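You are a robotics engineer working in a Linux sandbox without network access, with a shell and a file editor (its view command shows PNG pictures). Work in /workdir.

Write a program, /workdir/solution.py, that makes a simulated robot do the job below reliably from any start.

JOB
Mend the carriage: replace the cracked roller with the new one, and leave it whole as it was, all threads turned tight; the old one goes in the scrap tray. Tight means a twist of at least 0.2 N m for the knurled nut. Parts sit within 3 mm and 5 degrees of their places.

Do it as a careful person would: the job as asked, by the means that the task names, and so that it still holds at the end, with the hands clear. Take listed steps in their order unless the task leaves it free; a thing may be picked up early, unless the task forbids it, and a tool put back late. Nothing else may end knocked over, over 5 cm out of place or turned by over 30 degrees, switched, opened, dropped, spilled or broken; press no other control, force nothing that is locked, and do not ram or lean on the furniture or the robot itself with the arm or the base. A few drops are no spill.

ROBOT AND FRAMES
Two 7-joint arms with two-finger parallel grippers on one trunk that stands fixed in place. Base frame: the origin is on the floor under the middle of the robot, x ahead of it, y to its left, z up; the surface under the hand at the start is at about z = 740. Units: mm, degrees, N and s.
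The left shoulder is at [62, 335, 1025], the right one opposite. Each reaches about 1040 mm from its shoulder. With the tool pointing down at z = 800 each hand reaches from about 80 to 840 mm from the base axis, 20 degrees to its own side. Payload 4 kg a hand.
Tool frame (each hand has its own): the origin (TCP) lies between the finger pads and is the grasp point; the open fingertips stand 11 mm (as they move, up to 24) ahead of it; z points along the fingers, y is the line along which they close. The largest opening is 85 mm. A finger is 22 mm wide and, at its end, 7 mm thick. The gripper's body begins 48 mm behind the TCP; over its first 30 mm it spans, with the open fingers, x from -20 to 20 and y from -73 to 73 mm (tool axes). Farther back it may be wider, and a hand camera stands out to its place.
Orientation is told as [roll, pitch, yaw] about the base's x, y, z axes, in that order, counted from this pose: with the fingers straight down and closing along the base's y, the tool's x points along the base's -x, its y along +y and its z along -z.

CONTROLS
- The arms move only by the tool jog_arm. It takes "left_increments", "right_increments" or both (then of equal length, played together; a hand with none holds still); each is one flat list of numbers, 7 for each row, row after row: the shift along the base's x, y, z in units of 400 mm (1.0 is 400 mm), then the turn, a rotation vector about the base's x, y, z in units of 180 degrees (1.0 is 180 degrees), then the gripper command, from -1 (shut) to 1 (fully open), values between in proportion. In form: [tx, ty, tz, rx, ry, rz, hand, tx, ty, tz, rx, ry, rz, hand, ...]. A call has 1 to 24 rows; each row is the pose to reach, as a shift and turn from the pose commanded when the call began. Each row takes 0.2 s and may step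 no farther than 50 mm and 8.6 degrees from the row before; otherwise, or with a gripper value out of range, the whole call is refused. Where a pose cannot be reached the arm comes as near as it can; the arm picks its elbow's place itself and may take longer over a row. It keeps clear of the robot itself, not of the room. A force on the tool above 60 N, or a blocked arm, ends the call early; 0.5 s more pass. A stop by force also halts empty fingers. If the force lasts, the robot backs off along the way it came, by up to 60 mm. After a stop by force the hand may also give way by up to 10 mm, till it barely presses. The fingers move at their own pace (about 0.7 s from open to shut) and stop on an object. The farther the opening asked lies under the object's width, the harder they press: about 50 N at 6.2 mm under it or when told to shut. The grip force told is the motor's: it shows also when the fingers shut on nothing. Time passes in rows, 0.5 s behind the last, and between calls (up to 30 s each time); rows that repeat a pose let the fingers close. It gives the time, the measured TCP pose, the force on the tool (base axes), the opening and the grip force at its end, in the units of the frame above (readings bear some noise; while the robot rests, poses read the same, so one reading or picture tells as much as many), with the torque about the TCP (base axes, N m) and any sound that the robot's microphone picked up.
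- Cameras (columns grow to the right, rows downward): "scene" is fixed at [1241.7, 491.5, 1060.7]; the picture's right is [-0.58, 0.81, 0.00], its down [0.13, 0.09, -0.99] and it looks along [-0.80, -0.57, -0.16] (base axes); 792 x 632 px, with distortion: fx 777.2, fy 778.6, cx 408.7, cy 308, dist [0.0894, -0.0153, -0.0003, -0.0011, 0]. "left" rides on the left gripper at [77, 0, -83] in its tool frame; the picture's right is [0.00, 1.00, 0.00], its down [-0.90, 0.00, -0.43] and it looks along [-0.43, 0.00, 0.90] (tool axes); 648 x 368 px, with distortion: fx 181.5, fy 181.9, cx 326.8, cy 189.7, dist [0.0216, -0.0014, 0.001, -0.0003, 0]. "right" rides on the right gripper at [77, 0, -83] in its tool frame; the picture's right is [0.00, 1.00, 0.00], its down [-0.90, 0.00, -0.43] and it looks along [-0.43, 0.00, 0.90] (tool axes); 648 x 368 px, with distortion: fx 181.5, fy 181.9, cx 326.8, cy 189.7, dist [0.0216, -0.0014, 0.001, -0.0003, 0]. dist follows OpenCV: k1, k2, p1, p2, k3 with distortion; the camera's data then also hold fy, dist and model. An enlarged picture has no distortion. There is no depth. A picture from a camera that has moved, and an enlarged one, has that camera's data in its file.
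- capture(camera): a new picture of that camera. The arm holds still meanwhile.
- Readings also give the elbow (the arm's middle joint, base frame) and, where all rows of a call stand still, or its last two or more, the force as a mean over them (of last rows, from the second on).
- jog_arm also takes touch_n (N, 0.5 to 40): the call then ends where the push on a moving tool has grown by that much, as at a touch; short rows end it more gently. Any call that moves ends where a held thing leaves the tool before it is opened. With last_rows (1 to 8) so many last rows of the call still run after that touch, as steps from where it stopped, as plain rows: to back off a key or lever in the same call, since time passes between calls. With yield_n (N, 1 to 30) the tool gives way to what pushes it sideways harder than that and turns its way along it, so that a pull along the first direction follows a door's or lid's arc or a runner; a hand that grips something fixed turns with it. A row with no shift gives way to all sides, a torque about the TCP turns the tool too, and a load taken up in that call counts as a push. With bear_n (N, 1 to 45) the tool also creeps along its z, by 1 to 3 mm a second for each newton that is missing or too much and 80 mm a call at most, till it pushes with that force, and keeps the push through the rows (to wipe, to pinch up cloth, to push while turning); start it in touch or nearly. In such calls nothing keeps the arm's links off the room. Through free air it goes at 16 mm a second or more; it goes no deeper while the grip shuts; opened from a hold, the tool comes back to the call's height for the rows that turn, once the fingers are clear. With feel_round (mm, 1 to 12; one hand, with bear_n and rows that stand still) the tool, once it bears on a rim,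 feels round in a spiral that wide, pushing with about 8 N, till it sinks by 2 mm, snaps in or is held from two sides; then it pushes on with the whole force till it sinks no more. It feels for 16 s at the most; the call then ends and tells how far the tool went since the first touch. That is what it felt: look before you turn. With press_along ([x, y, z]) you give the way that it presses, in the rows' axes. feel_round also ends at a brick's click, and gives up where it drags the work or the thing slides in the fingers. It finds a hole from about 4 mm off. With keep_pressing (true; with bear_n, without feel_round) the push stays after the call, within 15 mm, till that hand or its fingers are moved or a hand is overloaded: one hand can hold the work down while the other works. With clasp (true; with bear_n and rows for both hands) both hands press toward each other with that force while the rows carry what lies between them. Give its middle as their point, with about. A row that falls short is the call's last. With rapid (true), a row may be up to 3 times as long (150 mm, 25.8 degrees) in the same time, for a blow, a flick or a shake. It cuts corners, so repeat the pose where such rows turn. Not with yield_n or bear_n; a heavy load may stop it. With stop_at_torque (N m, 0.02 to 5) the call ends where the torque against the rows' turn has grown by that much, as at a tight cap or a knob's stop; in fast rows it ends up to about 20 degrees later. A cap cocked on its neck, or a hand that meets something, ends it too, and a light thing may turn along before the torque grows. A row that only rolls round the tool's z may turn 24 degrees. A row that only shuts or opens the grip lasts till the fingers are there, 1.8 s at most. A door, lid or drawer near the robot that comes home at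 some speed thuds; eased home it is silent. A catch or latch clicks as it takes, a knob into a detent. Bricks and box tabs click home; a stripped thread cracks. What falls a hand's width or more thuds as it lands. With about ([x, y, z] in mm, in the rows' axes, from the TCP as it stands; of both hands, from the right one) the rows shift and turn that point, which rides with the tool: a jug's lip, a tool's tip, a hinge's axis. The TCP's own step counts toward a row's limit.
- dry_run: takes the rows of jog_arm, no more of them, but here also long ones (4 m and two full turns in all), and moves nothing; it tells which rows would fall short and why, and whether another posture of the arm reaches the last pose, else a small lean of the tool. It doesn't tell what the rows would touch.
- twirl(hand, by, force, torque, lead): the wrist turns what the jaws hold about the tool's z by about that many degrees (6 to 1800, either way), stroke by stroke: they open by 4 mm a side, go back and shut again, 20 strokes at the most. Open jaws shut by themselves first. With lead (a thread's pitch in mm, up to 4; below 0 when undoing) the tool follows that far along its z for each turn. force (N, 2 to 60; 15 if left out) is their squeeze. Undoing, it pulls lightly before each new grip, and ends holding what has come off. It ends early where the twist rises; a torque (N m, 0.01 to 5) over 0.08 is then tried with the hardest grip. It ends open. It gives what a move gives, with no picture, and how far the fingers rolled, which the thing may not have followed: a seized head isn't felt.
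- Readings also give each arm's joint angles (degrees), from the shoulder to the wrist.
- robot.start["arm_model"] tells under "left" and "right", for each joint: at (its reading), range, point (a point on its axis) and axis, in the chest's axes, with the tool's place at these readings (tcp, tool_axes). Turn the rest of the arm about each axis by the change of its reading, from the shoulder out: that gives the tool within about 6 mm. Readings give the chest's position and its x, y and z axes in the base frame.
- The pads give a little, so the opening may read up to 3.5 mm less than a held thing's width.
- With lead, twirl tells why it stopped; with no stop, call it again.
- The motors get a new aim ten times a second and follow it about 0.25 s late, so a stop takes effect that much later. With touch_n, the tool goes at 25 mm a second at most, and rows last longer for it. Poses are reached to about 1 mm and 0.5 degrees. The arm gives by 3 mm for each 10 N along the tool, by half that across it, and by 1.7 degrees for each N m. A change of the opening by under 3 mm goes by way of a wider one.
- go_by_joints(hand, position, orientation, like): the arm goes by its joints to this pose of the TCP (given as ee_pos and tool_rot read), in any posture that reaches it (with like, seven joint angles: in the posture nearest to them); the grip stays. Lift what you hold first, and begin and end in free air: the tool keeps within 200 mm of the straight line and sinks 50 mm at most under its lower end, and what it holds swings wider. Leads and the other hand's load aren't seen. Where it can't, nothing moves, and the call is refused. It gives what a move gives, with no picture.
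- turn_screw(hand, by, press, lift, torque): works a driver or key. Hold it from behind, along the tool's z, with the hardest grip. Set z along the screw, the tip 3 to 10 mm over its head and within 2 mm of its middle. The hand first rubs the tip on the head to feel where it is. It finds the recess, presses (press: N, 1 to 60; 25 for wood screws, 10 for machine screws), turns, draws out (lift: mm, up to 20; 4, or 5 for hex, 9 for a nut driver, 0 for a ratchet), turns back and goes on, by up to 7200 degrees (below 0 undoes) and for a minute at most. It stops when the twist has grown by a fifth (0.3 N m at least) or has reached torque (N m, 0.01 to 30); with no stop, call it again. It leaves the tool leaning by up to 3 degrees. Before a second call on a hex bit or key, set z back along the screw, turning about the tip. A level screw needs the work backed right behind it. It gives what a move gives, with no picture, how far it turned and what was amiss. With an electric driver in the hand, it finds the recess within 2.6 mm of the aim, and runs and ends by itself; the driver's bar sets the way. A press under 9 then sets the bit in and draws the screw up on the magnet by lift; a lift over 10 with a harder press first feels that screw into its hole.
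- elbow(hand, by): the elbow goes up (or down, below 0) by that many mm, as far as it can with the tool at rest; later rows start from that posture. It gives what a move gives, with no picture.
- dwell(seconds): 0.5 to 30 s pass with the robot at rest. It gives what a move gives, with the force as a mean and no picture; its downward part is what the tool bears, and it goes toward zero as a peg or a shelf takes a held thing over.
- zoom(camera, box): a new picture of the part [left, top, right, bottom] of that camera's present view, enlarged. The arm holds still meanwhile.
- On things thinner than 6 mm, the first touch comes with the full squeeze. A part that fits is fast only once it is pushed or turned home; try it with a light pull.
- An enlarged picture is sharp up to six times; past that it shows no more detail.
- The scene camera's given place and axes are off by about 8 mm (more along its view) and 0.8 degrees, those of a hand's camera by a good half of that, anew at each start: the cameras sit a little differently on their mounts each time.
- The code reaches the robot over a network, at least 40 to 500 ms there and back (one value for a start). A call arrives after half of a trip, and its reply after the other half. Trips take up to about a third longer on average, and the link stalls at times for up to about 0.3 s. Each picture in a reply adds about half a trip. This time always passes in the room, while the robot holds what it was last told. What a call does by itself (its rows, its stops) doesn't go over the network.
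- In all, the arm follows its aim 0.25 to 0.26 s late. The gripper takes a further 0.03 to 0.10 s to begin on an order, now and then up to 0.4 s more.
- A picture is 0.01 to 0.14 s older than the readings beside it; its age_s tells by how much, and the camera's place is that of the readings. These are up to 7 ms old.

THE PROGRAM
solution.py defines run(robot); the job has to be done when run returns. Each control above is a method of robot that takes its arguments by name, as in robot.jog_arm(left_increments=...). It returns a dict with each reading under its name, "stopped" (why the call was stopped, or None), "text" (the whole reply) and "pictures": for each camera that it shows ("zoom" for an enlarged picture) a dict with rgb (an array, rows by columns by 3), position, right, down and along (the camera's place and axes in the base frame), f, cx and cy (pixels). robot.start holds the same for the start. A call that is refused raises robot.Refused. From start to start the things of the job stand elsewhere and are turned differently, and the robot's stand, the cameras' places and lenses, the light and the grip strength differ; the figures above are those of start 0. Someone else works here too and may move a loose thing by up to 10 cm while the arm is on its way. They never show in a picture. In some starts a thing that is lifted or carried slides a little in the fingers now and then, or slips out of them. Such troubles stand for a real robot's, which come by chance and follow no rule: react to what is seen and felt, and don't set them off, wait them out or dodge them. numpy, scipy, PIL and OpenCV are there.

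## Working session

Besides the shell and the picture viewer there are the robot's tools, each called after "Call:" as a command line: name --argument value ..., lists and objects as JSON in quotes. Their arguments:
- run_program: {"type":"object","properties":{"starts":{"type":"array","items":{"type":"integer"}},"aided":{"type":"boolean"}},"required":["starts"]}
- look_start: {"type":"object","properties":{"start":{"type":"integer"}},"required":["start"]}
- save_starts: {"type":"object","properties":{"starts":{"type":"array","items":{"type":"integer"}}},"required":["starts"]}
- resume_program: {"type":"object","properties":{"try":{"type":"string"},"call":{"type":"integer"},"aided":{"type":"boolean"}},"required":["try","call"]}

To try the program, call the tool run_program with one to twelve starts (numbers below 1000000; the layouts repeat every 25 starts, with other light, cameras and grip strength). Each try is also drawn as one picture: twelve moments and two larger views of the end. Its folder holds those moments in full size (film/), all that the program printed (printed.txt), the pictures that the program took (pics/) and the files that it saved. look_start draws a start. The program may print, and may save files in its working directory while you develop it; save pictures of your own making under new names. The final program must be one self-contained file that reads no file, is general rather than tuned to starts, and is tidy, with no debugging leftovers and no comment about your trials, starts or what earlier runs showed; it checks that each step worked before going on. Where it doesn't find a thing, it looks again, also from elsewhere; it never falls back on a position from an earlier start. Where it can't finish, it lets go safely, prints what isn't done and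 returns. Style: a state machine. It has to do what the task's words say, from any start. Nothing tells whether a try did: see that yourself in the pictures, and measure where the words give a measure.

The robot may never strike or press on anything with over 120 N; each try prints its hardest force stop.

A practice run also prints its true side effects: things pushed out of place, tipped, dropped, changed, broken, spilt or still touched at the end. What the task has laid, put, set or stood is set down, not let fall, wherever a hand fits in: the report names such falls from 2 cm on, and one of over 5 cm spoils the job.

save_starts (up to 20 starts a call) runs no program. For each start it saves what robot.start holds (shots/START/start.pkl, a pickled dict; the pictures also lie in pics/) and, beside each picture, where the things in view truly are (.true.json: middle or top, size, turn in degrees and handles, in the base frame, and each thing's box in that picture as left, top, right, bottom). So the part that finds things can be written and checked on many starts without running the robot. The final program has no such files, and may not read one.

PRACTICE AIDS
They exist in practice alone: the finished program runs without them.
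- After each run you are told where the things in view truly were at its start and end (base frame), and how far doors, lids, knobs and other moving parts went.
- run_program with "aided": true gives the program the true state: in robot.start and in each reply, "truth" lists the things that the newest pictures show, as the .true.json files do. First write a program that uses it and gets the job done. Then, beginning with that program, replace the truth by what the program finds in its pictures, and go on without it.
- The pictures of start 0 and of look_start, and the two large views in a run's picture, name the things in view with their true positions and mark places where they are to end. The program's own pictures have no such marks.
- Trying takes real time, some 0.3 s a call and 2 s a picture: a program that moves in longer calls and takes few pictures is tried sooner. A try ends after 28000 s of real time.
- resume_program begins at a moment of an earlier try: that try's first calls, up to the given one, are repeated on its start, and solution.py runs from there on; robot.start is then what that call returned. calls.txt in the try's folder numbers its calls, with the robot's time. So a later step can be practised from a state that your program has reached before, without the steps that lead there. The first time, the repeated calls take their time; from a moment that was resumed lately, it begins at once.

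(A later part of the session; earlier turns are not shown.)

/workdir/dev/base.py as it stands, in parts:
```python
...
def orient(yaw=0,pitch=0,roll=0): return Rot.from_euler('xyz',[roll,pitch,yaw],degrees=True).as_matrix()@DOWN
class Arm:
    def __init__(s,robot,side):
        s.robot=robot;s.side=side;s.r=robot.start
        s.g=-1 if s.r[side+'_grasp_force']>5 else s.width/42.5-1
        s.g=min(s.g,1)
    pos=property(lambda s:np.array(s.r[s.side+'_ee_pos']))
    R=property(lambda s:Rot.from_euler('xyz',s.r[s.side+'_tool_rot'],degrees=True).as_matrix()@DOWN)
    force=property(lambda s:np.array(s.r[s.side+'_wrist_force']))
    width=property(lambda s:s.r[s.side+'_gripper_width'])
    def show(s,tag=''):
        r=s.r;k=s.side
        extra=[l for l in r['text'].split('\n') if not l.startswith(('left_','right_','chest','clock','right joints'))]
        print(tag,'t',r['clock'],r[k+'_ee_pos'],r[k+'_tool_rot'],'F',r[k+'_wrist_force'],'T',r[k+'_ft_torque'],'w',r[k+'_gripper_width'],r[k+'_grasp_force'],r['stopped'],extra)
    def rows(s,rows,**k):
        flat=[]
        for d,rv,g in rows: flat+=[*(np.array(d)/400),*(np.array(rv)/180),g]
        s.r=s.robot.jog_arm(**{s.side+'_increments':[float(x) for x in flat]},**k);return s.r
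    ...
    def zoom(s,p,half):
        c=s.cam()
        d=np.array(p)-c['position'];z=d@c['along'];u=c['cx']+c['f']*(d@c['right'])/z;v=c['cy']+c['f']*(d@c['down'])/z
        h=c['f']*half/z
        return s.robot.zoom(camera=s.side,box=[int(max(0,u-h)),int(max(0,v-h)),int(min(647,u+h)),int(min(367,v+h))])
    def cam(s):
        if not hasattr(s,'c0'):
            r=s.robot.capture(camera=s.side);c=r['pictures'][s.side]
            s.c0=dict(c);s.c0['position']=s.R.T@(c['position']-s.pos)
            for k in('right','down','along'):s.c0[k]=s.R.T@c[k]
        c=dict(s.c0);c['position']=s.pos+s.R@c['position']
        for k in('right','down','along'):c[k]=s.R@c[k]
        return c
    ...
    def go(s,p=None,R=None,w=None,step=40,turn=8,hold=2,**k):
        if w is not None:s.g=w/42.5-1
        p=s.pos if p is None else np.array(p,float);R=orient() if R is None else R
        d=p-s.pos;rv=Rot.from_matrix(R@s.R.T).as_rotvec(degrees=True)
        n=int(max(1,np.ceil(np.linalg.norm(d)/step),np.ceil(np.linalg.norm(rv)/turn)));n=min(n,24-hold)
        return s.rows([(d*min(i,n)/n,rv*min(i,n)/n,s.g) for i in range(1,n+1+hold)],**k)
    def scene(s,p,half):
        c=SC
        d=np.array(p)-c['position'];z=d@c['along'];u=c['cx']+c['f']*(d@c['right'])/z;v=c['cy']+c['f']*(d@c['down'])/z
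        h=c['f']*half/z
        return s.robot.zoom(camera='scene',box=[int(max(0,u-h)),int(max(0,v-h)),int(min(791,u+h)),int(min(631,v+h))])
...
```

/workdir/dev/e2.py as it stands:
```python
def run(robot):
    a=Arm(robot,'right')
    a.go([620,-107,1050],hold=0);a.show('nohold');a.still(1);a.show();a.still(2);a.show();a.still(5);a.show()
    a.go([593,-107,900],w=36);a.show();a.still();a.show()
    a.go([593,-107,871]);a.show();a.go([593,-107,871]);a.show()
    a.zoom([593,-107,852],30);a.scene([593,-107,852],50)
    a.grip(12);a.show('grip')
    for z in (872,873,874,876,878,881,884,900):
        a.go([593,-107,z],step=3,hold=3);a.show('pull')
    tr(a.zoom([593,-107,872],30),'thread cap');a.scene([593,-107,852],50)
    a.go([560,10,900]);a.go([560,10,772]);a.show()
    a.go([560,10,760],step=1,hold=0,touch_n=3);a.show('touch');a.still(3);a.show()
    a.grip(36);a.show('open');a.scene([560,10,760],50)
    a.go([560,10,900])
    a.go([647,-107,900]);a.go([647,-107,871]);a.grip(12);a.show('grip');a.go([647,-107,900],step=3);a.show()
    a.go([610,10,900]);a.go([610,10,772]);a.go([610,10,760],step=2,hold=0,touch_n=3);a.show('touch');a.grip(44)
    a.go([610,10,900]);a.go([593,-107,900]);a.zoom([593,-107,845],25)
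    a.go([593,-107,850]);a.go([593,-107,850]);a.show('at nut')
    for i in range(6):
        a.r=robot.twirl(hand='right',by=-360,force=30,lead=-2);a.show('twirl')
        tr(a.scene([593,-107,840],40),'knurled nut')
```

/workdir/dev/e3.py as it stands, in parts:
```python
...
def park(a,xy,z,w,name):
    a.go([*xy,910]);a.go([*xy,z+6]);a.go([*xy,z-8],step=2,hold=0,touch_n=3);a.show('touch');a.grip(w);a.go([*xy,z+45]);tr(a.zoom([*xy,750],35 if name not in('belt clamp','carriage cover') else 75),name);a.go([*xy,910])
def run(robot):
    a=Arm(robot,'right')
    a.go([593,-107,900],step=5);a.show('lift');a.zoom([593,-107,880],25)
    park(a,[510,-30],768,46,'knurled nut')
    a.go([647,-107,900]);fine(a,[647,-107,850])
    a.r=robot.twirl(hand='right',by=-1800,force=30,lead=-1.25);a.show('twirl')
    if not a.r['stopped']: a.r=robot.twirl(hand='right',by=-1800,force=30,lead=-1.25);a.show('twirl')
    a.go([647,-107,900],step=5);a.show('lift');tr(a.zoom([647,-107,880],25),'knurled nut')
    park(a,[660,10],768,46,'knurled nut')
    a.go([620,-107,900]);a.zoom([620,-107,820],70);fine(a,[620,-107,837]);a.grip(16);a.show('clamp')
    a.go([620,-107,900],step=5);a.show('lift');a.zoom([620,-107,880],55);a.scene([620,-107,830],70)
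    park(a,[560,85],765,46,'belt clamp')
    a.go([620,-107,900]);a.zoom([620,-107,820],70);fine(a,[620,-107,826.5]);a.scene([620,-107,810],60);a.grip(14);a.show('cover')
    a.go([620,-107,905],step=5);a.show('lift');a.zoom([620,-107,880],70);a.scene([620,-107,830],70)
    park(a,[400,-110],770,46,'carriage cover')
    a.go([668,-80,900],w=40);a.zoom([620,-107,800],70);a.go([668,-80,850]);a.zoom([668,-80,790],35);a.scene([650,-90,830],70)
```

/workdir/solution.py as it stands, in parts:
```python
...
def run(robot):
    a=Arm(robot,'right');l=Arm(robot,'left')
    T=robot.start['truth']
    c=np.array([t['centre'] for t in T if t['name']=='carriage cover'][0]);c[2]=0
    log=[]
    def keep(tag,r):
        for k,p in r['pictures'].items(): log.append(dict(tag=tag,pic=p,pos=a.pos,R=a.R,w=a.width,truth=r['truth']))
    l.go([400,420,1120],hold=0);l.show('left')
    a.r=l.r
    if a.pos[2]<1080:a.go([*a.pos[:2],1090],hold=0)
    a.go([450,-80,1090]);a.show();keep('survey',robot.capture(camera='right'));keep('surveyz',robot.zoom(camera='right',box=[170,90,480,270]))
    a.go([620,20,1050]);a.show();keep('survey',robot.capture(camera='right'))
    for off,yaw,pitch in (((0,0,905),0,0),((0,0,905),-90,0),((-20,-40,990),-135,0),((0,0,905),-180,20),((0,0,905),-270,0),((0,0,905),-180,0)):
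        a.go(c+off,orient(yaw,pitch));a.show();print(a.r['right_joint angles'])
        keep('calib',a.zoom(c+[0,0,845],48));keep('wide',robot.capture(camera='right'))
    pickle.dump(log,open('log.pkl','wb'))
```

```bash
cd /workdir/runs; ls . 005*; cat 005*/printed.txt | cut -c1-160
```

```text
.:
002_start0
003_start0
004_start0
005_start0
005_start1
005_start2
005_start4
005_start8
005_start9

005_start0:
calls.txt
film
film.png
log.pkl
pics
printed.txt
solution.py

005_start1:
calls.txt
film
film.png
log.pkl
pics
printed.txt
solution.py

005_start2:
calls.txt
film
film.png
log.pkl
pics
printed.txt
solution.py

005_start4:
calls.txt
film
film.png
log.pkl
pics
printed.txt
solution.py

005_start8:
calls.txt
film
film.png
log.pkl
pics
printed.txt
solution.py

005_start9:
calls.txt
film
film.png
log.pkl
pics
printed.txt
solution.py
left t 3.3 [400.3, 417.9, 1120.3] [-0.1, -0.2, 0.0] F [-0.6, -0.4, -0.7] T [0.06, 0.01, -0.03] w 85.2 0.0 None ["left joints allow a turn about the tool's z of:
 t 5.7 [450.8, -80.5, 1092.2] [0.0, -0.1, 0.0] F [0.0, -0.4, -0.7] T [0.0, -0.01, 0.03] w 85.2 0.0 None []
 t 8.8 [614.6, 17.6, 1049.5] [0.1, 0.0, 0.0] F [0.1, -0.1, 0.3] T [0.02, 0.01, -0.01] w 85.2 0.2 None ['right hand out of reach, approached as far as the arm ca
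 t 12.1 [618.9, -106.3, 905.9] [0.1, -0.1, 0.0] F [0.2, 0.1, 0.5] T [-0.02, 0.0, -0.01] w 85.2 0.0 None []
[1.0, 55.8, -52.2, 61.2, 41.5, 79.9, 134.4]
 t 17.0 [620.0, -107.9, 903.3] [-0.3, 0.0, -89.9] F [-0.1, 0.1, -0.3] T [-0.01, 0.03, 0.01] w 85.2 0.1 None []
[6.9, 51.1, -33.9, 61.0, 26.5, 75.2, 52.9]
 t 20.3 [599.7, -145.5, 990.1] [0.0, 0.2, -135.2] F [0.3, -0.6, 0.9] T [-0.01, -0.02, 0.0] w 85.2 0.0 None []
[6.9, 40.6, -25.1, 61.4, 16.1, 81.0, 15.8]
 t 23.7 [620.6, -107.7, 905.0] [0.1, 19.9, -179.7] F [-1.4, 0.3, 0.0] T [0.04, 0.02, 0.01] w 85.2 0.1 None []
[21.0, 35.8, -7.9, 87.6, 20.7, 40.7, -40.2]
 t 28.2 [619.5, -107.1, 905.1] [0.1, 0.3, 89.8] F [0.4, -0.7, 1.6] T [-0.02, 0.03, 0.02] w 85.2 0.1 None []
[25.4, 46.4, 8.0, 62.3, -5.9, 71.9, -108.2]
 t 32.7 [619.9, -107.2, 905.2] [-0.1, -0.3, -180.0] F [-0.7, 0.3, 0.1] T [0.01, -0.04, 0.01] w 85.2 0.0 None []
[16.0, 47.3, -12.2, 61.6, 9.2, 72.2, -27.1]
left t 2.6 [399.3, 419.4, 1121.6] [-0.2, -0.1, 0.0] F [-0.5, -0.7, 0.1] T [0.09, 0.03, -0.04] w 85.3 0.1 None ["left joints allow a turn about the tool's z of: 
 t 5.8 [451.0, -79.4, 1088.6] [0.0, 0.0, 0.0] F [-0.1, 0.0, -0.5] T [-0.01, -0.01, 0.04] w 85.4 0.0 None []
 t 8.6 [612.6, 16.7, 1053.0] [0.0, -0.1, 0.0] F [0.3, 0.1, -0.2] T [0.02, 0.01, 0.0] w 85.4 0.2 None ['right hand out of reach, approached as far as the arm can
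 t 11.4 [669.7, -108.4, 903.1] [-0.1, 0.1, 0.0] F [-0.1, 0.7, 0.4] T [0.0, 0.01, 0.01] w 85.4 0.0 None []
[5.2, 61.2, -48.8, 45.6, 41.3, 85.8, 142.2]
 t 15.6 [669.3, -106.5, 905.6] [0.0, 0.1, -90.0] F [-0.3, 0.7, 0.5] T [0.0, -0.05, -0.05] w 85.4 0.0 None []
[9.0, 57.6, -34.0, 45.9, 28.4, 82.4, 57.1]
 t 18.6 [649.8, -148.2, 989.0] [0.0, -0.2, -135.2] F [0.2, 1.2, -0.1] T [0.04, 0.0, 0.04] w 85.4 0.0 None []
[7.9, 48.7, -26.1, 46.0, 19.4, 88.7, 18.5]
 t 21.6 [670.4, -106.5, 906.0] [0.3, 20.1, -179.7] F [-0.4, -0.2, 0.4] T [0.0, -0.01, 0.0] w 85.4 0.2 None []
[17.7, 41.3, -11.2, 77.0, 22.5, 45.8, -38.2]
 t 25.5 [670.1, -106.5, 904.6] [-0.1, 0.2, 90.0] F [-0.1, 0.3, 0.1] T [-0.01, -0.02, 0.02] w 85.4 0.0 None []
[22.0, 53.9, 5.5, 46.8, -4.3, 79.4, -108.0]
 t 29.5 [669.8, -107.4, 904.3] [0.0, -0.2, -180.0] F [0.1, 0.0, 0.1] T [0.02, 0.01, -0.05] w 85.4 0.0 None []
[15.3, 55.0, -13.4, 46.0, 11.0, 80.1, -25.0]
left t 3.3 [400.9, 418.4, 1119.9] [0.0, 0.0, 0.0] F [-0.1, 0.6, 0.0] T [0.02, -0.01, 0.02] w 85.6 0.0 None ["left joints allow a turn about the tool's z of: [40
 t 4.8 [450.1, -78.9, 1089.8] [0.0, 0.0, 0.0] F [0.0, -0.3, 0.0] T [0.02, 0.03, -0.04] w 85.3 0.1 None []
 t 7.0 [615.0, 15.9, 1050.8] [0.1, 0.0, 0.0] F [-0.1, -0.5, 0.2] T [0.01, -0.06, -0.01] w 85.3 0.0 None ['right hand out of reach, approached as far as the arm 
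 t 9.4 [620.0, -57.0, 905.0] [0.0, 0.0, 0.0] F [0.3, 0.5, 0.6] T [-0.01, 0.02, -0.02] w 85.3 0.1 None []
[13.2, 53.4, -32.6, 55.1, 26.3, 77.7, 140.0]
 t 12.9 [619.6, -56.7, 905.0] [-0.3, 0.1, -89.9] F [0.4, -0.6, 1.1] T [0.0, 0.01, 0.01] w 85.3 0.1 None []
[20.2, 50.6, -13.8, 55.2, 10.8, 75.5, 58.3]
 t 15.3 [600.0, -96.8, 990.3] [0.3, -0.2, -135.2] F [0.5, 0.1, -0.2] T [-0.06, -0.01, -0.01] w 85.3 0.0 None []
[21.5, 41.4, -4.3, 56.3, 3.2, 82.6, 19.6]
 t 17.8 [619.3, -57.1, 905.4] [-0.3, 20.1, -179.8] F [-0.7, -0.9, 0.1] T [0.04, -0.02, 0.01] w 85.3 0.0 None []
[37.7, 37.9, 11.8, 83.3, 3.4, 41.6, -31.5]
 t 21.3 [620.6, -56.6, 904.5] [0.5, 0.0, 89.8] F [0.0, -0.2, -0.7] T [-0.02, -0.01, 0.0] w 85.3 0.1 None []
[36.9, 51.3, 27.4, 55.7, -21.8, 77.7, -104.2]
 t 24.8 [620.1, -57.2, 905.2] [-0.3, 0.0, -179.9] F [-0.3, -0.7, -0.3] T [0.0, 0.02, -0.02] w 85.3 0.0 None []
[28.8, 49.4, 7.2, 56.2, -5.9, 74.6, -22.4]
left t 3.9 [400.5, 418.9, 1115.9] [0.0, 0.0, 0.1] F [-0.2, 0.0, -0.6] T [0.02, -0.01, -0.01] w 84.8 0.2 None ["left joints allow a turn about the tool's z of: [
 t 7.3 [451.2, -80.9, 1090.4] [0.0, 0.0, 0.0] F [0.2, 0.4, -0.3] T [-0.02, 0.0, 0.03] w 85.3 0.1 None []
 t 10.8 [613.8, 17.1, 1049.5] [0.1, 0.1, 0.0] F [0.6, 0.1, -0.9] T [-0.02, -0.01, 0.03] w 85.3 0.0 None ['right hand out of reach, approached as far as the arm 
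 t 14.2 [616.8, -107.4, 908.0] [0.0, -0.1, 0.0] F [-0.9, -0.6, 0.1] T [-0.03, 0.01, -0.03] w 85.3 0.0 None []
[-0.9, 57.7, -58.8, 61.6, 46.8, 82.4, 131.6]
 t 19.5 [621.7, -105.0, 904.9] [0.0, 0.0, -90.1] F [-0.2, 0.7, 0.0] T [0.0, -0.04, -0.01] w 85.3 0.0 None []
[4.4, 53.2, -42.0, 60.4, 33.3, 77.2, 48.8]
 t 23.1 [598.8, -146.2, 989.0] [-0.1, 0.0, -135.0] F [-0.1, -0.4, 0.2] T [0.02, 0.0, -0.02] w 85.3 0.1 None []
[3.2, 42.3, -33.8, 61.3, 22.0, 82.3, 12.3]
 t 26.8 [620.9, -107.5, 906.9] [-0.3, 19.8, 180.0] F [-0.3, 0.9, 0.1] T [-0.03, 0.01, 0.01] w 85.3 0.1 None []
[15.9, 36.5, -16.1, 87.2, 27.6, 42.5, -45.5]
 t 31.6 [620.2, -106.6, 903.2] [0.3, 0.3, 90.2] F [-1.0, -0.7, 0.4] T [-0.02, 0.01, 0.0] w 85.3 0.0 None []
[21.8, 46.8, 0.2, 61.7, 0.0, 71.8, -111.5]
 t 36.4 [618.9, -107.1, 905.1] [0.0, -0.1, 179.9] F [-0.3, -0.2, 0.2] T [-0.02, 0.0, 0.0] w 85.3 0.0 None []
[12.4, 48.2, -20.6, 61.7, 15.9, 72.7, -31.4]
left t 2.8 [399.6, 420.5, 1120.2] [-0.2, -0.2, -0.1] F [-0.2, -0.6, 0.1] T [0.04, 0.0, 0.01] w 85.3 0.1 None ["left joints allow a turn about the tool's z of: [
 t 4.8 [449.9, -80.3, 1088.7] [0.0, -0.1, 0.0] F [0.1, -0.1, -0.2] T [0.01, 0.0, 0.03] w 85.0 0.0 None []
 t 7.8 [612.8, 17.2, 1052.0] [0.1, 0.0, 0.0] F [-0.9, -0.2, 0.0] T [0.07, -0.03, -0.03] w 85.0 0.1 None ['right hand out of reach, approached as far as the arm 
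 t 10.7 [619.9, -59.3, 905.6] [-0.1, 0.0, 0.0] F [0.3, 0.1, 0.3] T [-0.02, 0.03, -0.02] w 85.0 0.0 None []
[8.5, 56.8, -46.9, 54.9, 38.2, 81.3, 134.2]
 t 15.4 [620.7, -54.8, 904.3] [0.0, 0.1, -89.9] F [0.5, 0.5, -0.1] T [0.0, -0.02, 0.01] w 85.0 0.0 None []
[14.9, 52.7, -28.1, 54.8, 22.5, 76.9, 51.9]
 t 18.6 [599.6, -97.3, 990.4] [0.0, 0.1, -135.1] F [0.2, 0.4, 0.7] T [-0.02, 0.02, -0.03] w 85.0 0.1 None []
[13.8, 42.8, -21.5, 56.3, 14.5, 83.1, 13.2]
 t 21.9 [620.5, -56.6, 905.3] [-0.2, 19.8, -180.0] F [0.1, 0.7, 0.1] T [-0.02, -0.03, 0.0] w 85.0 0.0 None []
[28.7, 38.3, -3.4, 82.2, 17.5, 43.6, -42.1]
 t 26.2 [620.1, -57.1, 905.3] [0.2, 0.3, 90.1] F [-0.2, 0.6, -0.2] T [-0.04, -0.01, 0.01] w 85.0 0.0 None []
[31.2, 49.8, 12.8, 55.7, -9.9, 75.7, -110.2]
 t 30.6 [619.9, -57.2, 904.3] [0.0, -0.3, 180.0] F [0.0, 0.9, 0.6] T [0.02, 0.0, -0.02] w 85.0 0.1 None []
[22.4, 50.2, -8.1, 55.3, 6.3, 75.2, -29.3]
left t 3.0 [400.1, 422.6, 1120.5] [-0.2, -0.2, 0.0] F [-1.1, -0.1, 0.2] T [0.02, -0.01, -0.01] w 85.1 0.1 None ["left joints allow a turn about the tool's z of:
 t 4.9 [447.3, -80.2, 1091.3] [0.0, 0.0, 0.1] F [1.0, 0.5, 0.1] T [0.0, -0.01, 0.01] w 84.8 0.2 None []
 t 7.3 [617.9, 16.7, 1047.2] [0.2, -0.1, 0.0] F [-0.6, -0.2, 0.1] T [0.01, -0.02, 0.03] w 84.8 0.1 None ['right hand out of reach, approached as far as the arm 
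 t 9.9 [670.7, -105.9, 905.3] [0.0, -0.1, 0.1] F [0.2, -0.2, -0.3] T [-0.01, 0.01, 0.01] w 84.8 0.1 None []
[4.9, 61.9, -51.6, 45.0, 43.8, 86.8, 141.4]
 t 13.8 [670.5, -107.2, 907.1] [-0.3, -0.1, -90.0] F [-0.4, -0.5, -0.1] T [0.04, 0.0, 0.0] w 84.8 0.0 None []
[8.4, 58.6, -36.9, 44.6, 31.0, 84.1, 56.5]
 t 16.4 [649.4, -146.8, 990.0] [0.1, 0.0, -135.1] F [-0.4, 0.6, -0.2] T [-0.02, 0.0, 0.01] w 84.8 0.1 None []
[6.4, 49.2, -31.2, 46.3, 23.3, 89.0, 16.5]
 t 19.2 [670.3, -107.0, 904.9] [-0.2, 20.0, -179.9] F [0.1, 0.2, 0.1] T [-0.03, 0.01, 0.01] w 84.8 0.0 None []
[15.6, 41.8, -14.7, 77.1, 25.2, 46.1, -40.1]
 t 22.9 [669.8, -107.4, 905.1] [0.3, 0.0, 89.7] F [-0.2, -0.9, 1.0] T [-0.02, -0.03, -0.01] w 84.8 0.1 None []
[20.1, 54.2, 0.6, 46.2, -0.6, 79.9, -110.0]
 t 26.8 [669.4, -105.9, 904.7] [0.3, 0.1, -179.8] F [1.1, -1.0, -1.0] T [0.0, 0.02, -0.04] w 84.8 0.0 None []
[14.3, 55.2, -17.4, 46.2, 14.7, 80.2, -26.8]
```

```bash
cd /workdir; cat > dev/e5.py <<'E'
import builtins
LOG=open('log.txt','w');SH=[]
def print(*a): builtins.print(*a,file=LOG,flush=True)
class A(Arm):
    def sync(s):
        s.p=s.pos;s.Rc=s.R
    def path(s,poses,**k):
        s.rows([(p-s.p,rv,s.g) for p,rv in poses],**k)
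        if s.r['stopped'] or 'bear_n' in k or 'yield_n' in k or 'out of reach' in s.r['text']: s.sync()
        else: s.p=np.array(poses[-1][0]);s.Rc=Rot.from_rotvec(poses[-1][1],degrees=True).as_matrix()@s.Rc
    def to(s,p=None,R=None,w=None,step=40,hold=0,tag='',**k):
        if w is not None:s.g=w/42.5-1
        p=s.p if p is None else np.array(p,float);R=orient(s.yaw) if R is None else R
        d=p-s.p;rv=Rot.from_matrix(R@s.Rc.T).as_rotvec(degrees=True)
        n=int(max(1,np.ceil(np.linalg.norm(d)/step),np.ceil(np.linalg.norm(rv)/8.4)));n=min(n,24-hold)
        s.path([(s.p+d*min(i,n)/n,rv*min(i,n)/n) for i in range(1,n+1+hold)],**k)
        s.log(tag,np.round(s.pos-p,1))
    def log(s,tag,e=''):
        r=s.r;k=s.side
        extra=[l[:110] for l in r['text'].split('\n') if not l.startswith(('left_','right_','chest','clock','right joints'))]
        print(tag,'t',r['clock'],r[k+'_ee_pos'],e,r[k+'_tool_rot'],'F',r[k+'_wrist_force'],'Tz',r[k+'_ft_torque'][2],'w',r[k+'_gripper_width'],r[k+'_grasp_force'],extra or '')
    def roll(s,by,dz=0,rate=23,**k):
        n=int(np.ceil(abs(by)/rate));ax=-s.Rc[:,2]
        s.path([(s.p+ax*dz*i/n,ax*by*i/n) for i in range(1,n+1)],**k)
        y=s.r[s.side+'_tool_rot'][2]
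        s.yaw=s.yaw+by if not s.r['stopped'] else s.yaw+by/2+(y-s.yaw-by/2+180)%360-180
        s.log('roll',s.r['right_joint angles'][6])
    def pic(s,tag,p,half):
        r=s.zoom(p,half);SH.append(dict(tag=tag,pic=r['pictures']['zoom'],pos=s.pos,R=s.R,w=s.width,truth=r['truth']));pickle.dump(SH,open('log.pkl','wb'));return r
def where(r,name,p): return min([t for t in r['truth'] if t['name']==name],key=lambda t:np.linalg.norm(np.array(t['centre'][:2])-p[:2]))
def park(a,xy,z,w,name,half=30):
    a.to([*xy,905]);a.to([*xy,z+8]);a.to([*xy,z-8],step=2,touch_n=3,tag='touch');a.to(w=w);a.to([*xy,z+45]);t=where(a.pic('table '+name,[*xy,750],half),name,xy);print(t);a.to([*xy,905]);return t['centre'][:2]
def take(a,xy,z,w,name,half=25,top=905):
    a.to([*xy,905],w=w+20);a.to([*xy,z+12]);a.to([*xy,z],step=3,tag='at '+name);a.to(w=w-7,tag='grip');a.pic('grip '+name,a.pos-[0,0,20],half)
    a.to([*xy,top],step=5,tag='lift');print(where(a.pic('held '+name,a.pos-[0,0,20],half),name,xy))
def put(a,xy,z0,z,w,name):
    a.to([*xy,905]);a.to([*xy,z0],step=10,tag='over '+name);a.pic('over '+name,a.pos-[0,0,20],60 if name in('belt clamp','carriage cover') else 25);a.to([*xy,z-5],step=3,touch_n=8,tag='insert');a.to(hold=3)
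    print(where(a.scene([*xy,z-20],45),name,xy))
    if w:a.to(w=w);a.to([*xy,905])
def run(robot):
    l=Arm(robot,'left');l.go([400,420,1120],hold=0)
    a=A(robot,'right');a.sync();a.yaw=0
    a.to([593,-107,905],step=5,tag='lift');a.roll(-180)
    n1=park(a,[510,-30],772,46,'knurled nut')
    a.to([647,-107,905],w=36);a.roll(-120);a.to([647,-107,862]);a.to([647,-107,850],step=3)
    z=850
    for i in range(9):
        a.to(w=21,tag='grip');z+=1.25*300/360;a.roll(300,1.25*300/360)
        if i>=5:
            a.to([647,-107,z+7],step=2,touch_n=6,tag='pull')
            if not a.r['stopped']:break
            a.to([647,-107,z])
        a.to(w=34);a.roll(-300)
    a.to([647,-107,905],step=5,tag='lift');a.roll(-180)
    n2=park(a,[660,10],772,46,'knurled nut')
    take(a,[620,-107],837.5,22,'belt clamp',55);cl=park(a,[560,85],765,46,'belt clamp',60)
    take(a,[620,-107],826.5,26,'carriage cover',70);cv=park(a,[400,-110],770,46,'carriage cover',75)
    a.to([620,-107,905]);a.pic('bare',[620,-107,800],75);a.scene([640,-100,810],55)
    take(a,[668,-80],808.5,20,'brass collar');co=park(a,[480,-180],767,46,'brass collar')
    take(a,[668,-80],794.5,34,'cracked roller');ro=park(a,[420,-190],767,54,'cracked roller')
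    take(a,ro,766.5,34,'cracked roller');put(a,[668,-80],835,794.5,46,'cracked roller')
    take(a,co,766.5,20,'brass collar');put(a,[668,-80],835,808.5,36,'brass collar')
    take(a,cv,770.5,26,'carriage cover',70);put(a,[620,-107],890,826.5,42,'carriage cover')
    take(a,cl,766,22,'belt clamp',55);put(a,[620,-107],886,838,42,'belt clamp')
    take(a,n1,769,26,'knurled nut');a.roll(180);put(a,[593,-107],890,851,0,'knurled nut')
    z=a.pos[2]-1;a.to([593,-107,z],w=21)
    for i in range(10):
        z-=1.25*300/360;a.roll(-300,-1.25*300/360,stop_at_torque=.15)
        if a.r['stopped']:break
        a.to(w=34);a.roll(300);a.to(w=21)
    a.to(R=a.Rc,hold=3)
    a.to(R=a.Rc,w=34);a.roll(-90-a.yaw)
    print(where(a.scene([593,-107,830],45),'knurled nut',[593,-107]))
    a.r=robot.twirl(hand='right',by=120,force=30,lead=1.25,torque=.4);a.show('twirl');a.sync();a.yaw=a.r['right_tool_rot'][2]
    print(where(a.scene([593,-107,830],45),'knurled nut',[593,-107]))
    a.to([593,-107,905],w=38);a.roll(-180-a.yaw)
    take(a,[560,11],767,16,'thread cap');put(a,[593,-107],886,871,0,'thread cap')
    a.to([593,-107,866],step=1,touch_n=15,tag='push');a.to(hold=3);a.to([593,-107,871]);a.to(w=36);a.to([593,-107,905])
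    print(where(a.scene([593,-107,830],45),'thread cap',[593,-107]))
E
cat dev/base.py dev/e5.py > solution.py; python3 -m py_compile solution.py
```

```text
(no output)
```

Call:
resume_program --try "003_start0" --call 53 --aided true

```text
start 0: the program ran to its end; ended at 819 s after 249 calls; force stops 0; side effects: none; picture: runs/006_start0/film.png
truly, at the start (base frame, mm): roller middle [822.0, -137.0, 747.0], turned -26.0 degrees; brass collar middle [668.0, -80.0, 789.0], turned -180.0 degrees; roller middle [572.0, -80.0, 775.0], turned -180.0 degrees; brass collar middle [572.0, -80.0, 789.0], turned -180.0 degrees; roller middle [668.0, -134.0, 775.0], turned -180.0 degrees; brass collar middle [668.0, -134.0, 789.0], turned -180.0 degrees; roller middle [572.0, -134.0, 775.0], turned -180.0 degrees; brass collar middle [572.0, -134.0, 789.0], turned -180.0 degrees; carriage cover middle [620.0, -107.0, 804.0], turned -180.0 degrees; belt clamp middle [620.0, -107.0, 817.0], turned -180.0 degrees; knurled nut middle [647.0, -107.0, 830.0], turned -180.0 degrees; thread cap middle [647.0, -107.0, 852.0], turned -180.0 degrees; knurled nut middle [593.0, -107.0, 830.0], turned -180.0 degrees; thread cap middle [593.0, -107.0, 852.0], turned -180.0 degrees; cracked roller middle [668.0, -80.0, 775.0], turned -180.0 degrees; scrap tray top [432.0, 37.0, 744.0], turned -86.0 degrees
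truly, at the end (base frame, mm): roller middle [822.0, -137.0, 747.0], turned -26.0 degrees; brass collar middle [668.0, -80.0, 789.0], turned 175.0 degrees; roller middle [572.0, -80.0, 775.0], turned -180.0 degrees; brass collar middle [572.0, -80.0, 789.0], turned -180.0 degrees; roller middle [668.0, -134.0, 775.0], turned -180.0 degrees; brass collar middle [668.0, -134.0, 789.0], turned -178.0 degrees; roller middle [572.0, -134.0, 775.0], turned -180.0 degrees; carriage cover middle [619.0, -107.0, 804.0], turned 180.0 degrees; belt clamp middle [620.0, -106.0, 817.0], turned -180.0 degrees; knurled nut middle [659.0, 10.0, 748.0], turned -121.0 degrees; thread cap middle [612.0, 10.0, 748.0], turned 180.0 degrees; knurled nut middle [593.0, -107.0, 830.0], turned 161.0 degrees; thread cap middle [593.0, -107.0, 852.0], turned -179.0 degrees; cracked roller middle [668.0, -79.0, 775.0], turned -179.0 degrees; scrap tray top [432.0, 37.0, 744.0], turned -86.0 degrees; leaflet middle [572.0, -308.0, 873.0], turned -173.0 degrees
```

```bash
cd /workdir/runs/006*; wc log.txt; grep -v '^ t' log.txt | sed 's/(right hand): the force on the tool changed.*//; s/, / /g; s/  */ /g' | cut -c1-190
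```

```text
  229  5035 27408 log.txt
lift t 298.9 [594.1 -107.0 904.9] [ 1.1 0. -0.1] [0.0 -0.2 0.1] F [-0.7 -0.5 0.1] Tz -0.02 w 25.3 49.8 
roll t 302.2 [593.1 -105.6 904.4] 5.9 [-0.2 0.0 -179.7] F [0.9 0.3 -0.7] Tz 0.01 w 25.3 49.4 
touch t 307.4 [510.3 -30.3 772.5] [ 0.3 -0.3 8.5] [-0.2 0.0 -179.7] F [0.2 -0.6 0.8] Tz 0.0 w 25.3 50.0 ['stopped in row 6 
{'name': 'knurled nut' 'centre': [510.0 -30.0 748.0] 'size': [26.0 26.0 16.0] 'yaw': -1.0 'tilt': 0 'foot_top_z': [740.0 756.0]}
roll t 316.6 [646.3 -106.0 903.9] -112.5 [0.3 0.0 59.7] F [-0.1 0.3 0.5] Tz 0.03 w 36.3 0.1 
grip t 320.9 [647.1 -106.3 849.6] [ 0.1 0.7 -0.4] [0.1 0.0 59.9] F [0.8 -0.3 0.3] Tz -0.01 w 25.5 28.5 
roll t 326.1 [647.1 -106.6 850.6] 131.1 [0.1 -0.2 0.0] F [2.5 0.9 0.2] Tz 0.0 w 25.5 27.9 
roll t 332.6 [646.8 -107.3 849.9] -116.1 [0.0 0.0 59.6] F [0.2 0.0 -0.4] Tz 0.0 w 33.8 0.2 
grip t 333.8 [646.9 -106.8 850.2] [-0.1 0.2 -0.8] [0.0 0.0 59.8] F [0.0 0.5 -0.3] Tz -0.01 w 25.5 29.0 
roll t 339.2 [647.1 -106.7 851.2] 129.8 [0.2 0.1 0.0] F [-1.3 0.3 -3.4] Tz 0.03 w 25.5 29.0 
roll t 345.6 [647.3 -106.5 851.5] -112.3 [0.1 0.0 59.9] F [-1.4 0.0 -0.8] Tz 0.02 w 33.9 0.0 
grip t 347.0 [647.2 -106.9 851.4] [ 0.2 0.1 -0.7] [0.0 0.0 59.8] F [-0.3 -0.8 0.2] Tz 0.01 w 25.6 28.3 
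roll t 352.5 [647.0 -106.8 852.4] 134.5 [0.2 -0.1 0.1] F [-0.6 -0.4 -0.3] Tz -0.01 w 25.6 29.2 
roll t 359.2 [646.6 -105.8 852.4] -114.1 [0.1 -0.2 59.8] F [0.0 -0.8 -0.8] Tz -0.02 w 34.5 0.1 
grip t 360.6 [647.1 -106.5 852.7] [ 0.1 0.5 -0.4] [0.0 -0.2 59.9] F [0.1 0.3 -0.6] Tz 0.0 w 25.6 28.5 
roll t 366.0 [647.4 -106.8 853.5] 131.7 [0.1 -0.1 -0.2] F [1.1 -1.0 -0.8] Tz 0.01 w 25.6 28.8 
roll t 372.5 [647.5 -106.1 853.7] -113.2 [0.0 0.0 59.7] F [0.1 -0.8 -0.8] Tz 0.01 w 34.1 0.1 
grip t 374.1 [647.3 -106.3 853.8] [ 0.3 0.7 -0.4] [0.1 0.0 59.8] F [0.3 0.5 0.7] Tz 0.02 w 25.3 28.3 
roll t 379.4 [647.4 -106.8 854.8] 131.6 [0.0 -0.3 -0.2] F [1.3 -0.6 0.5] Tz 0.02 w 25.3 29.2 
roll t 385.8 [646.4 -106.7 854.3] -113.9 [0.1 0.0 59.5] F [-0.5 0.5 0.3] Tz -0.02 w 34.0 0.0 
grip t 387.2 [647.0 -107.0 854.8] [ 0. 0. -0.4] [0.1 0.0 59.8] F [0.6 -0.4 0.5] Tz 0.01 w 25.7 28.7 
roll t 392.6 [646.9 -106.9 855.7] 135.0 [0.1 -0.1 0.1] F [-1.2 0.7 0.1] Tz 0.02 w 25.7 28.7 
pull t 394.2 [646.9 -106.9 855.7] [-0.1 0.1 -7.5] [0.1 -0.1 -0.1] F [-1.1 -0.2 -2.2] Tz 0.0 w 25.7 28.4 ['stopped in row 4 
roll t 401.9 [647.0 -105.9 855.5] -112.3 [-0.2 0.1 59.8] F [0.4 0.0 -0.1] Tz 0.01 w 34.3 0.0 
grip t 403.0 [647.3 -106.5 856.2] [ 0.3 0.5 -0. ] [-0.1 0.1 60.0] F [-0.1 -0.6 -0.1] Tz -0.01 w 25.5 28.9 
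roll t 408.3 [647.4 -106.9 857.3] 131.7 [0.0 -0.1 0.3] F [0.3 1.1 -0.9] Tz -0.01 w 25.5 29.0 
pull t 409.9 [647.4 -106.8 857.3] [ 0.4 0.2 -7. ] [0.0 -0.1 0.1] F [-0.2 0.5 -2.9] Tz -0.01 w 25.5 28.8 ['stopped in row 4 
roll t 417.4 [646.5 -107.2 856.7] -116.3 [-0.2 0.2 59.8] F [0.9 -0.1 0.7] Tz 0.02 w 34.1 0.0 
grip t 418.7 [646.8 -107.1 856.8] [-0.2 -0.1 -0.5] [-0.2 0.2 60.0] F [0.6 -0.6 0.6] Tz -0.02 w 25.8 29.1 
roll t 424.1 [646.7 -107.2 857.8] 129.9 [0.1 0.0 -0.1] F [-0.7 0.4 0.5] Tz 0.0 w 25.8 28.9 
pull t 425.7 [646.3 -106.4 865.7] [-0.7 0.6 0.4] [0.1 0.0 -0.1] F [0.5 0.0 -0.7] Tz -0.01 w 25.8 28.6 
lift t 428.1 [646.1 -106.9 904.2] [-0.9 0.1 -0.8] [0.1 0.0 -0.1] F [-0.5 0.8 -0.7] Tz -0.04 w 25.8 29.0 
roll t 431.4 [646.1 -106.2 904.3] 3.8 [0.1 0.0 180.0] F [0.4 0.1 -0.7] Tz 0.03 w 25.8 28.9 
touch t 437.1 [659.4 10.0 767.3] [-0.6 0. 3.3] [0.1 0.0 -180.0] F [-0.4 0.2 0.5] Tz 0.05 w 25.8 28.6 ['stopped in row 8 
{'name': 'knurled nut' 'centre': [659.0 10.0 748.0] 'size': [26.0 26.0 16.0] 'yaw': -121.0 'tilt': 0 'foot_top_z': [740.0 756.0]}
at belt clamp t 446.2 [619.4 -106.3 837.8] [-0.6 0.7 0.3] [0.0 0.2 180.0] F [-0.1 1.0 0.5] Tz 0.01 w 42.1 0.0 
grip t 448.2 [619.4 -106.2 837.7] [-0.6 0.8 0.2] [0.0 0.2 -180.0] F [0.0 -0.9 0.6] Tz -0.05 w 22.1 49.0 
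lift t 452.2 [619.8 -107.3 905.4] [-0.2 -0.3 0.4] [0.0 0.2 180.0] F [0.6 0.6 0.3] Tz 0.03 w 22.1 49.4 
{'name': 'belt clamp' 'centre': [621.0 -107.0 885.0] 'size': [92.0 22.0 10.0] 'yaw': -180.0 'tilt': 0 'foot_top_z': [880.0 890.0]}
touch t 458.4 [559.9 85.6 765.5] [-0.1 0.6 8.5] [0.0 0.1 180.0] F [0.3 -0.5 1.0] Tz -0.01 w 22.1 49.0 ['stopped in row 6 
{'name': 'belt clamp' 'centre': [560.0 85.0 745.0] 'size': [92.0 22.0 10.0] 'yaw': -180.0 'tilt': 0 'foot_top_z': [740.0 750.0]}
at carriage cover t 467.5 [619.6 -106.9 826.0] [-0.4 0.1 -0.5] [0.0 0.1 -180.0] F [-0.2 -0.2 -0.6] Tz 0.01 w 46.5 0.1 
grip t 469.5 [619.9 -106.9 826.3] [-0.1 0.1 -0.2] [0.0 0.1 180.0] F [0.4 -0.7 1.4] Tz -0.01 w 25.8 48.9 
lift t 473.9 [619.6 -107.6 904.6] [-0.4 -0.6 -0.4] [0.0 0.1 180.0] F [0.0 -0.8 -1.7] Tz -0.03 w 25.8 48.9 
{'name': 'carriage cover' 'centre': [619.0 -107.0 883.0] 'size': [120.0 70.0 16.0] 'yaw': -180.0 'tilt': 0 'foot_top_z': [875.0 891.0]}
touch t 479.7 [400.7 -110.2 774.3] [ 0.7 -0.2 12.3] [0.0 0.1 180.0] F [-0.1 -0.8 0.5] Tz -0.02 w 25.8 49.3 ['stopped in row 4 
{'name': 'carriage cover' 'centre': [400.0 -110.0 748.0] 'size': [120.0 70.0 16.0] 'yaw': 180.0 'tilt': 0 'foot_top_z': [740.0 756.0]}
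at brass collar t 491.1 [667.8 -80.8 807.4] [-0.2 -0.8 -1.1] [0.0 0.1 180.0] F [0.5 0.5 0.9] Tz 0.02 w 40.5 0.0 
grip t 493.0 [667.4 -80.0 807.7] [-0.6 0. -0.8] [0.0 0.0 -180.0] F [-0.1 0.7 0.0] Tz -0.03 w 19.9 50.1 
lift t 498.2 [667.0 -80.7 905.3] [-1. -0.7 0.3] [0.0 0.1 -180.0] F [-0.7 -0.4 -0.3] Tz 0.06 w 19.9 50.1 
{'name': 'brass collar' 'centre': [668.0 -81.0 887.0] 'size': [20.0 20.0 14.0] 'yaw': -180.0 'tilt': 0 'foot_top_z': [880.0 894.0]}
touch t 505.4 [480.5 -179.9 765.6] [0.5 0.1 6.6] [0.0 0.0 -180.0] F [-0.1 0.0 -0.3] Tz 0.01 w 19.9 49.9 ['stopped in row 7 
{'name': 'brass collar' 'centre': [481.0 -180.0 747.0] 'size': [20.0 20.0 14.0] 'yaw': -180.0 'tilt': 0 'foot_top_z': [740.0 754.0]}
at cracked roller t 515.8 [667.7 -80.6 795.8] [-0.3 -0.6 1.3] [0.1 -0.1 -179.8] F [4.7 0.4 2.5] Tz 0.12 w 54.8 0.8 
grip t 517.7 [667.1 -79.6 796.7] [-0.9 0.4 2.2] [0.0 -0.2 -180.0] F [4.8 2.3 3.5] Tz 0.03 w 34.0 43.7 
lift t 523.6 [667.3 -80.6 905.3] [-0.7 -0.6 0.3] [0.0 -0.2 179.8] F [0.1 -0.7 0.9] Tz 0.03 w 34.0 43.1 
{'name': 'cracked roller' 'centre': [668.0 -80.0 884.0] 'size': [34.0 34.0 14.0] 'yaw': -180.0 'tilt': 1 'foot_top_z': [876.0 891.0]}
touch t 530.8 [419.2 -190.8 768.8] [-0.8 -0.8 9.8] [0.0 -0.2 179.8] F [-0.1 -0.2 0.4] Tz 0.02 w 34.0 43.3 ['stopped in row 6 
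{'name': 'cracked roller' 'centre': [420.0 -191.0 747.0] 'size': [34.0 34.0 14.0] 'yaw': -180.0 'tilt': 0 'foot_top_z': [740.0 754.0]}
at cracked roller t 541.1 [420.1 -191.0 766.7] [0.1 0. 0.2] [-0.2 0.1 179.9] F [-0.3 -0.7 0.1] Tz -0.05 w 54.3 0.1 
grip t 543.8 [420.2 -190.9 767.0] [0.2 0.1 0.5] [-0.3 0.2 179.9] F [-0.7 -0.5 2.4] Tz 0.0 w 34.1 37.8 
lift t 549.8 [420.0 -191.0 904.0] [ 0. 0. -1.] [-0.3 0.2 179.9] F [0.2 -0.2 -0.8] Tz 0.02 w 34.1 38.4 
{'name': 'cracked roller' 'centre': [420.0 -191.0 884.0] 'size': [34.0 34.0 14.0] 'yaw': -180.0 'tilt': 0 'foot_top_z': [877.0 891.0]}
over cracked roller t 555.4 [667.5 -80.0 835.4] [-0.5 0. 0.4] [-0.3 0.1 179.9] F [-0.6 -0.2 -0.2] Tz 0.0 w 34.1 37.8 
insert t 560.3 [668.3 -79.5 794.9] [0.3 0.5 5.4] [-0.2 0.2 179.9] F [-0.3 -1.0 0.9] Tz 0.03 w 34.1 37.5 ['stopped in row 16 
{'name': 'cracked roller' 'centre': [668.0 -79.0 775.0] 'size': [34.0 34.0 14.0] 'yaw': -179.0 'tilt': 0 'foot_top_z': [768.0 782.0]}
at brass collar t 572.6 [479.6 -179.7 765.8] [-1.4 0.3 -0.7] [0.0 0.0 -179.6] F [-0.2 -0.2 0.3] Tz 0.0 w 40.3 0.1 
grip t 574.5 [479.7 -180.0 765.7] [-1.3 0. -0.8] [0.0 0.0 -179.7] F [0.0 0.5 -0.6] Tz 0.01 w 19.8 49.3 
lift t 580.5 [479.4 -179.8 904.2] [-1.6 0.2 -0.8] [0.0 0.0 -179.6] F [0.5 -0.4 -0.9] Tz -0.02 w 19.8 50.3 
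{'name': 'brass collar' 'centre': [481.0 -180.0 885.0] 'size': [20.0 20.0 14.0] 'yaw': -180.0 'tilt': 0 'foot_top_z': [878.0 892.0]}
over brass collar t 585.4 [667.7 -79.2 833.2] [-0.3 0.8 -1.8] [0.0 -0.1 -179.7] F [-0.2 0.6 -0.5] Tz 0.01 w 19.8 49.9 
insert t 588.9 [667.0 -79.8 810.7] [-1. 0.2 7.2] [0.0 -0.1 -179.7] F [-0.5 1.2 0.3] Tz -0.02 w 19.8 50.1 ['stopped in row 11 
{'name': 'brass collar' 'centre': [668.0 -80.0 789.0] 'size': [20.0 20.0 14.0] 'yaw': 177.0 'tilt': 0 'foot_top_z': [782.0 796.0]}
at carriage cover t 599.1 [400.7 -110.4 769.8] [ 0.7 -0.4 -0.7] [0.4 0.2 179.9] F [0.0 0.7 -0.3] Tz -0.01 w 46.6 0.1 
grip t 601.1 [400.6 -110.2 770.1] [ 0.6 -0.2 -0.4] [0.3 0.2 179.9] F [-0.3 0.5 0.1] Tz 0.0 w 26.1 49.1 
lift t 607.1 [400.0 -110.5 905.3] [ 0. -0.5 0.3] [0.3 0.2 179.9] F [-0.7 0.8 -0.8] Tz -0.01 w 26.1 49.1 
{'name': 'carriage cover' 'centre': [400.0 -111.0 883.0] 'size': [120.0 70.0 16.0] 'yaw': 180.0 'tilt': 0 'foot_top_z': [875.0 891.0]}
over carriage cover t 610.9 [620.7 -107.7 890.3] [ 0.7 -0.7 0.3] [0.2 0.0 179.8] F [0.1 0.0 -2.1] Tz -0.01 w 26.1 48.7 
insert t 617.0 [620.2 -107.3 826.5] [ 0.2 -0.3 5. ] [0.2 0.1 179.9] F [0.4 -0.4 -0.7] Tz 0.03 w 26.1 49.2 ['stopped in row 23 
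{'name': 'carriage cover' 'centre': [620.0 -107.0 804.0] 'size': [120.0 70.0 16.0] 'yaw': 180.0 'tilt': 0 'foot_top_z': [796.0 812.0]}
at belt clamp t 626.8 [560.9 85.7 765.6] [ 0.9 0.7 -0.4] [0.0 0.0 179.8] F [-0.8 -0.1 0.0] Tz 0.0 w 42.3 0.1 
grip t 628.8 [560.9 85.7 765.5] [ 0.9 0.7 -0.5] [0.0 0.0 179.8] F [0.1 -0.4 0.6] Tz -0.03 w 22.1 48.1 
lift t 634.9 [560.3 85.1 905.0] [0.3 0.1 0. ] [0.0 0.0 179.8] F [0.0 0.5 -0.8] Tz 0.01 w 22.1 49.2 
{'name': 'belt clamp' 'centre': [560.0 85.0 884.0] 'size': [92.0 22.0 10.0] 'yaw': 180.0 'tilt': 0 'foot_top_z': [879.0 889.0]}
over belt clamp t 638.6 [621.2 -105.4 885.4] [ 1.2 1.6 -0.6] [0.1 -0.1 179.9] F [0.0 -0.1 -0.6] Tz -0.01 w 22.1 49.3 
insert t 643.7 [620.9 -106.2 838.0] [0.9 0.8 5. ] [0.0 0.0 179.8] F [0.1 -0.4 0.6] Tz 0.0 w 22.1 49.2 ['stopped in row 18 
{'name': 'belt clamp' 'centre': [620.0 -106.0 817.0] 'size': [92.0 22.0 10.0] 'yaw': -180.0 'tilt': 0 'foot_top_z': [812.0 822.0]}
at knurled nut t 653.0 [509.6 -29.8 769.2] [-0.4 0.2 0.2] [0.1 0.0 -179.7] F [0.0 0.3 -0.3] Tz -0.03 w 46.4 0.1 
grip t 655.0 [509.5 -29.6 769.5] [-0.5 0.4 0.5] [0.0 0.1 -179.7] F [0.0 -0.3 0.0] Tz 0.01 w 25.9 48.4 
lift t 661.1 [508.7 -31.1 905.7] [-1.3 -1.1 0.7] [0.0 0.0 -179.7] F [0.2 -0.1 -0.1] Tz -0.01 w 25.9 48.5 
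{'name': 'knurled nut' 'centre': [509.0 -31.0 884.0] 'size': [26.0 26.0 16.0] 'yaw': 0.0 'tilt': 0 'foot_top_z': [876.0 892.0]}
roll t 664.5 [509.9 -32.0 906.0] 107.0 [0.0 0.3 -0.1] F [0.2 -0.4 -0.6] Tz -0.03 w 25.9 48.0 
over knurled nut t 668.7 [594.1 -109.0 890.1] [ 1.1 -2. 0.1] [0.0 0.2 0.1] F [0.1 -0.5 -0.5] Tz -0.02 w 25.9 48.4 
insert t 672.7 [593.5 -107.0 859.6] [ 0.5 0. 13.6] [0.3 -0.2 0.0] F [2.4 1.5 0.2] Tz 0.0 w 25.9 48.4 ['stopped in row 14 
{'name': 'knurled nut' 'centre': [593.0 -107.0 838.0] 'size': [26.0 26.0 16.0] 'yaw': 180.0 'tilt': 0 'foot_top_z': [830.0 846.0]}
roll t 680.9 [593.3 -106.4 858.1] -109.1 [-0.4 -0.1 59.9] F [4.6 2.9 -1.4] Tz 0.02 w 25.9 26.3 
roll t 687.7 [591.7 -107.9 858.8] 123.2 [-0.2 0.1 0.2] F [-0.5 0.8 -0.6] Tz 0.01 w 33.8 0.1 
roll t 694.0 [592.2 -107.9 857.0] -107.3 [-0.4 -0.1 60.1] F [3.1 -0.1 -0.4] Tz 0.01 w 25.7 28.6 
roll t 700.4 [591.1 -108.1 856.0] 122.5 [-0.5 0.3 0.2] F [0.6 0.1 0.5] Tz 0.01 w 34.2 0.2 
roll t 707.0 [592.0 -108.1 855.4] -110.8 [-0.4 0.5 60.0] F [1.9 -2.3 0.4] Tz -0.01 w 25.6 28.3 
roll t 713.5 [592.0 -107.9 855.0] 123.7 [-0.2 0.1 0.1] F [0.1 0.5 -0.3] Tz -0.01 w 34.1 0.0 
roll t 720.0 [592.2 -108.0 854.4] -110.9 [-0.4 0.0 60.2] F [3.0 0.8 -0.2] Tz 0.02 w 25.8 28.5 
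roll t 726.5 [592.3 -108.1 855.0] 120.8 [-0.1 0.3 0.2] F [-0.2 1.2 0.1] Tz -0.01 w 33.6 0.0 
roll t 733.1 [592.6 -107.4 853.9] -106.6 [-0.3 0.1 60.3] F [2.9 -0.1 0.9] Tz -0.02 w 25.7 29.0 
roll t 739.5 [592.0 -107.6 853.7] 126.0 [-0.1 0.2 0.2] F [0.1 0.6 0.6] Tz -0.01 w 34.2 0.1 
roll t 746.0 [592.4 -107.7 852.9] -108.5 [-0.3 0.3 60.0] F [0.5 0.4 -0.3] Tz -0.02 w 25.6 29.3 
roll t 752.6 [592.1 -108.5 852.1] 125.7 [-0.3 0.0 0.1] F [0.7 -0.7 -1.0] Tz 0.01 w 33.9 0.1 
roll t 758.9 [592.3 -107.9 851.4] -108.2 [-0.4 0.1 59.8] F [0.4 0.5 0.4] Tz -0.04 w 25.6 28.7 
roll t 765.4 [592.0 -107.2 852.2] 125.9 [-0.2 0.1 0.4] F [-0.6 0.3 -1.2] Tz 0.0 w 33.6 0.1 
roll t 768.8 [593.1 -106.8 851.6] 81.5 [-0.1 0.4 -67.2] F [0.2 -0.9 0.6] Tz -0.15 w 26.0 29.4 ['stopped in row 4 (right hand): the torque grew by the amount asked; the commanded pose is now 
roll t 772.8 [592.6 -106.0 852.0] 69.2 [-0.4 0.4 -89.5] F [-0.3 0.5 0.8] Tz 0.04 w 33.7 0.0 
{'name': 'knurled nut' 'centre': [593.0 -107.0 830.0] 'size': [26.0 26.0 16.0] 'yaw': 169.0 'tilt': 0 'foot_top_z': [822.0 838.0]}
twirl t 786.3 [593.5 -105.9 851.9] [-0.1 0.3 -110.9] F [0.6 -0.3 -0.3] T [0.01 0.01 0.01] w 39.2 0.1 the twist at the wrist rose to the torque asked for ['fingers rolled: 17.0' 'strokes: 2' 
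{'name': 'knurled nut' 'centre': [593.0 -107.0 830.0] 'size': [26.0 26.0 16.0] 'yaw': 161.0 'tilt': 0 'foot_top_z': [822.0 838.0]}
roll t 790.1 [592.5 -106.5 904.5] 7.3 [-0.4 0.0 179.6] F [0.2 0.3 -0.1] Tz 0.02 w 37.7 0.1 
at thread cap t 795.0 [559.1 11.5 767.0] [-0.9 0.5 0. ] [-0.1 -0.1 179.8] F [0.5 0.1 -1.1] Tz -0.02 w 35.8 0.0 
grip t 796.9 [559.1 11.6 767.4] [-0.9 0.6 0.4] [-0.2 -0.1 179.8] F [-0.3 -0.1 -0.1] Tz -0.01 w 16.0 50.4 
lift t 803.0 [561.0 11.1 904.5] [ 1. 0.1 -0.5] [-0.2 -0.1 179.7] F [-0.3 -0.4 -0.3] Tz -0.01 w 16.0 49.6 
{'name': 'thread cap' 'centre': [561.0 11.0 885.0] 'size': [16.0 16.0 16.0] 'yaw': 180.0 'tilt': 0 'foot_top_z': [877.0 893.0]}
over thread cap t 806.3 [592.8 -105.4 885.5] [-0.2 1.6 -0.5] [-0.1 -0.1 179.8] F [-0.3 -0.3 -0.1] Tz 0.0 w 16.0 50.0 
insert t 809.2 [592.4 -106.9 871.0] [-0.6 0.1 5. ] [-0.2 -0.2 179.7] F [-0.5 1.1 -0.2] Tz -0.03 w 16.0 50.0 ['heard: snap' 'stopped in row 7 
{'name': 'thread cap' 'centre': [593.0 -107.0 852.0] 'size': [16.0 16.0 16.0] 'yaw': -179.0 'tilt': 0 'foot_top_z': [844.0 860.0]}
push t 813.2 [592.4 -106.8 871.0] [-0.6 0.2 5. ] [-0.1 0.1 -179.7] F [-3.3 0.6 8.7] Tz 0.03 w 16.0 50.0 
{'name': 'thread cap' 'centre': [593.0 -107.0 852.0] 'size': [16.0 16.0 16.0] 'yaw': -179.0 'tilt': 0 'foot_top_z': [844.0 860.0]}
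```

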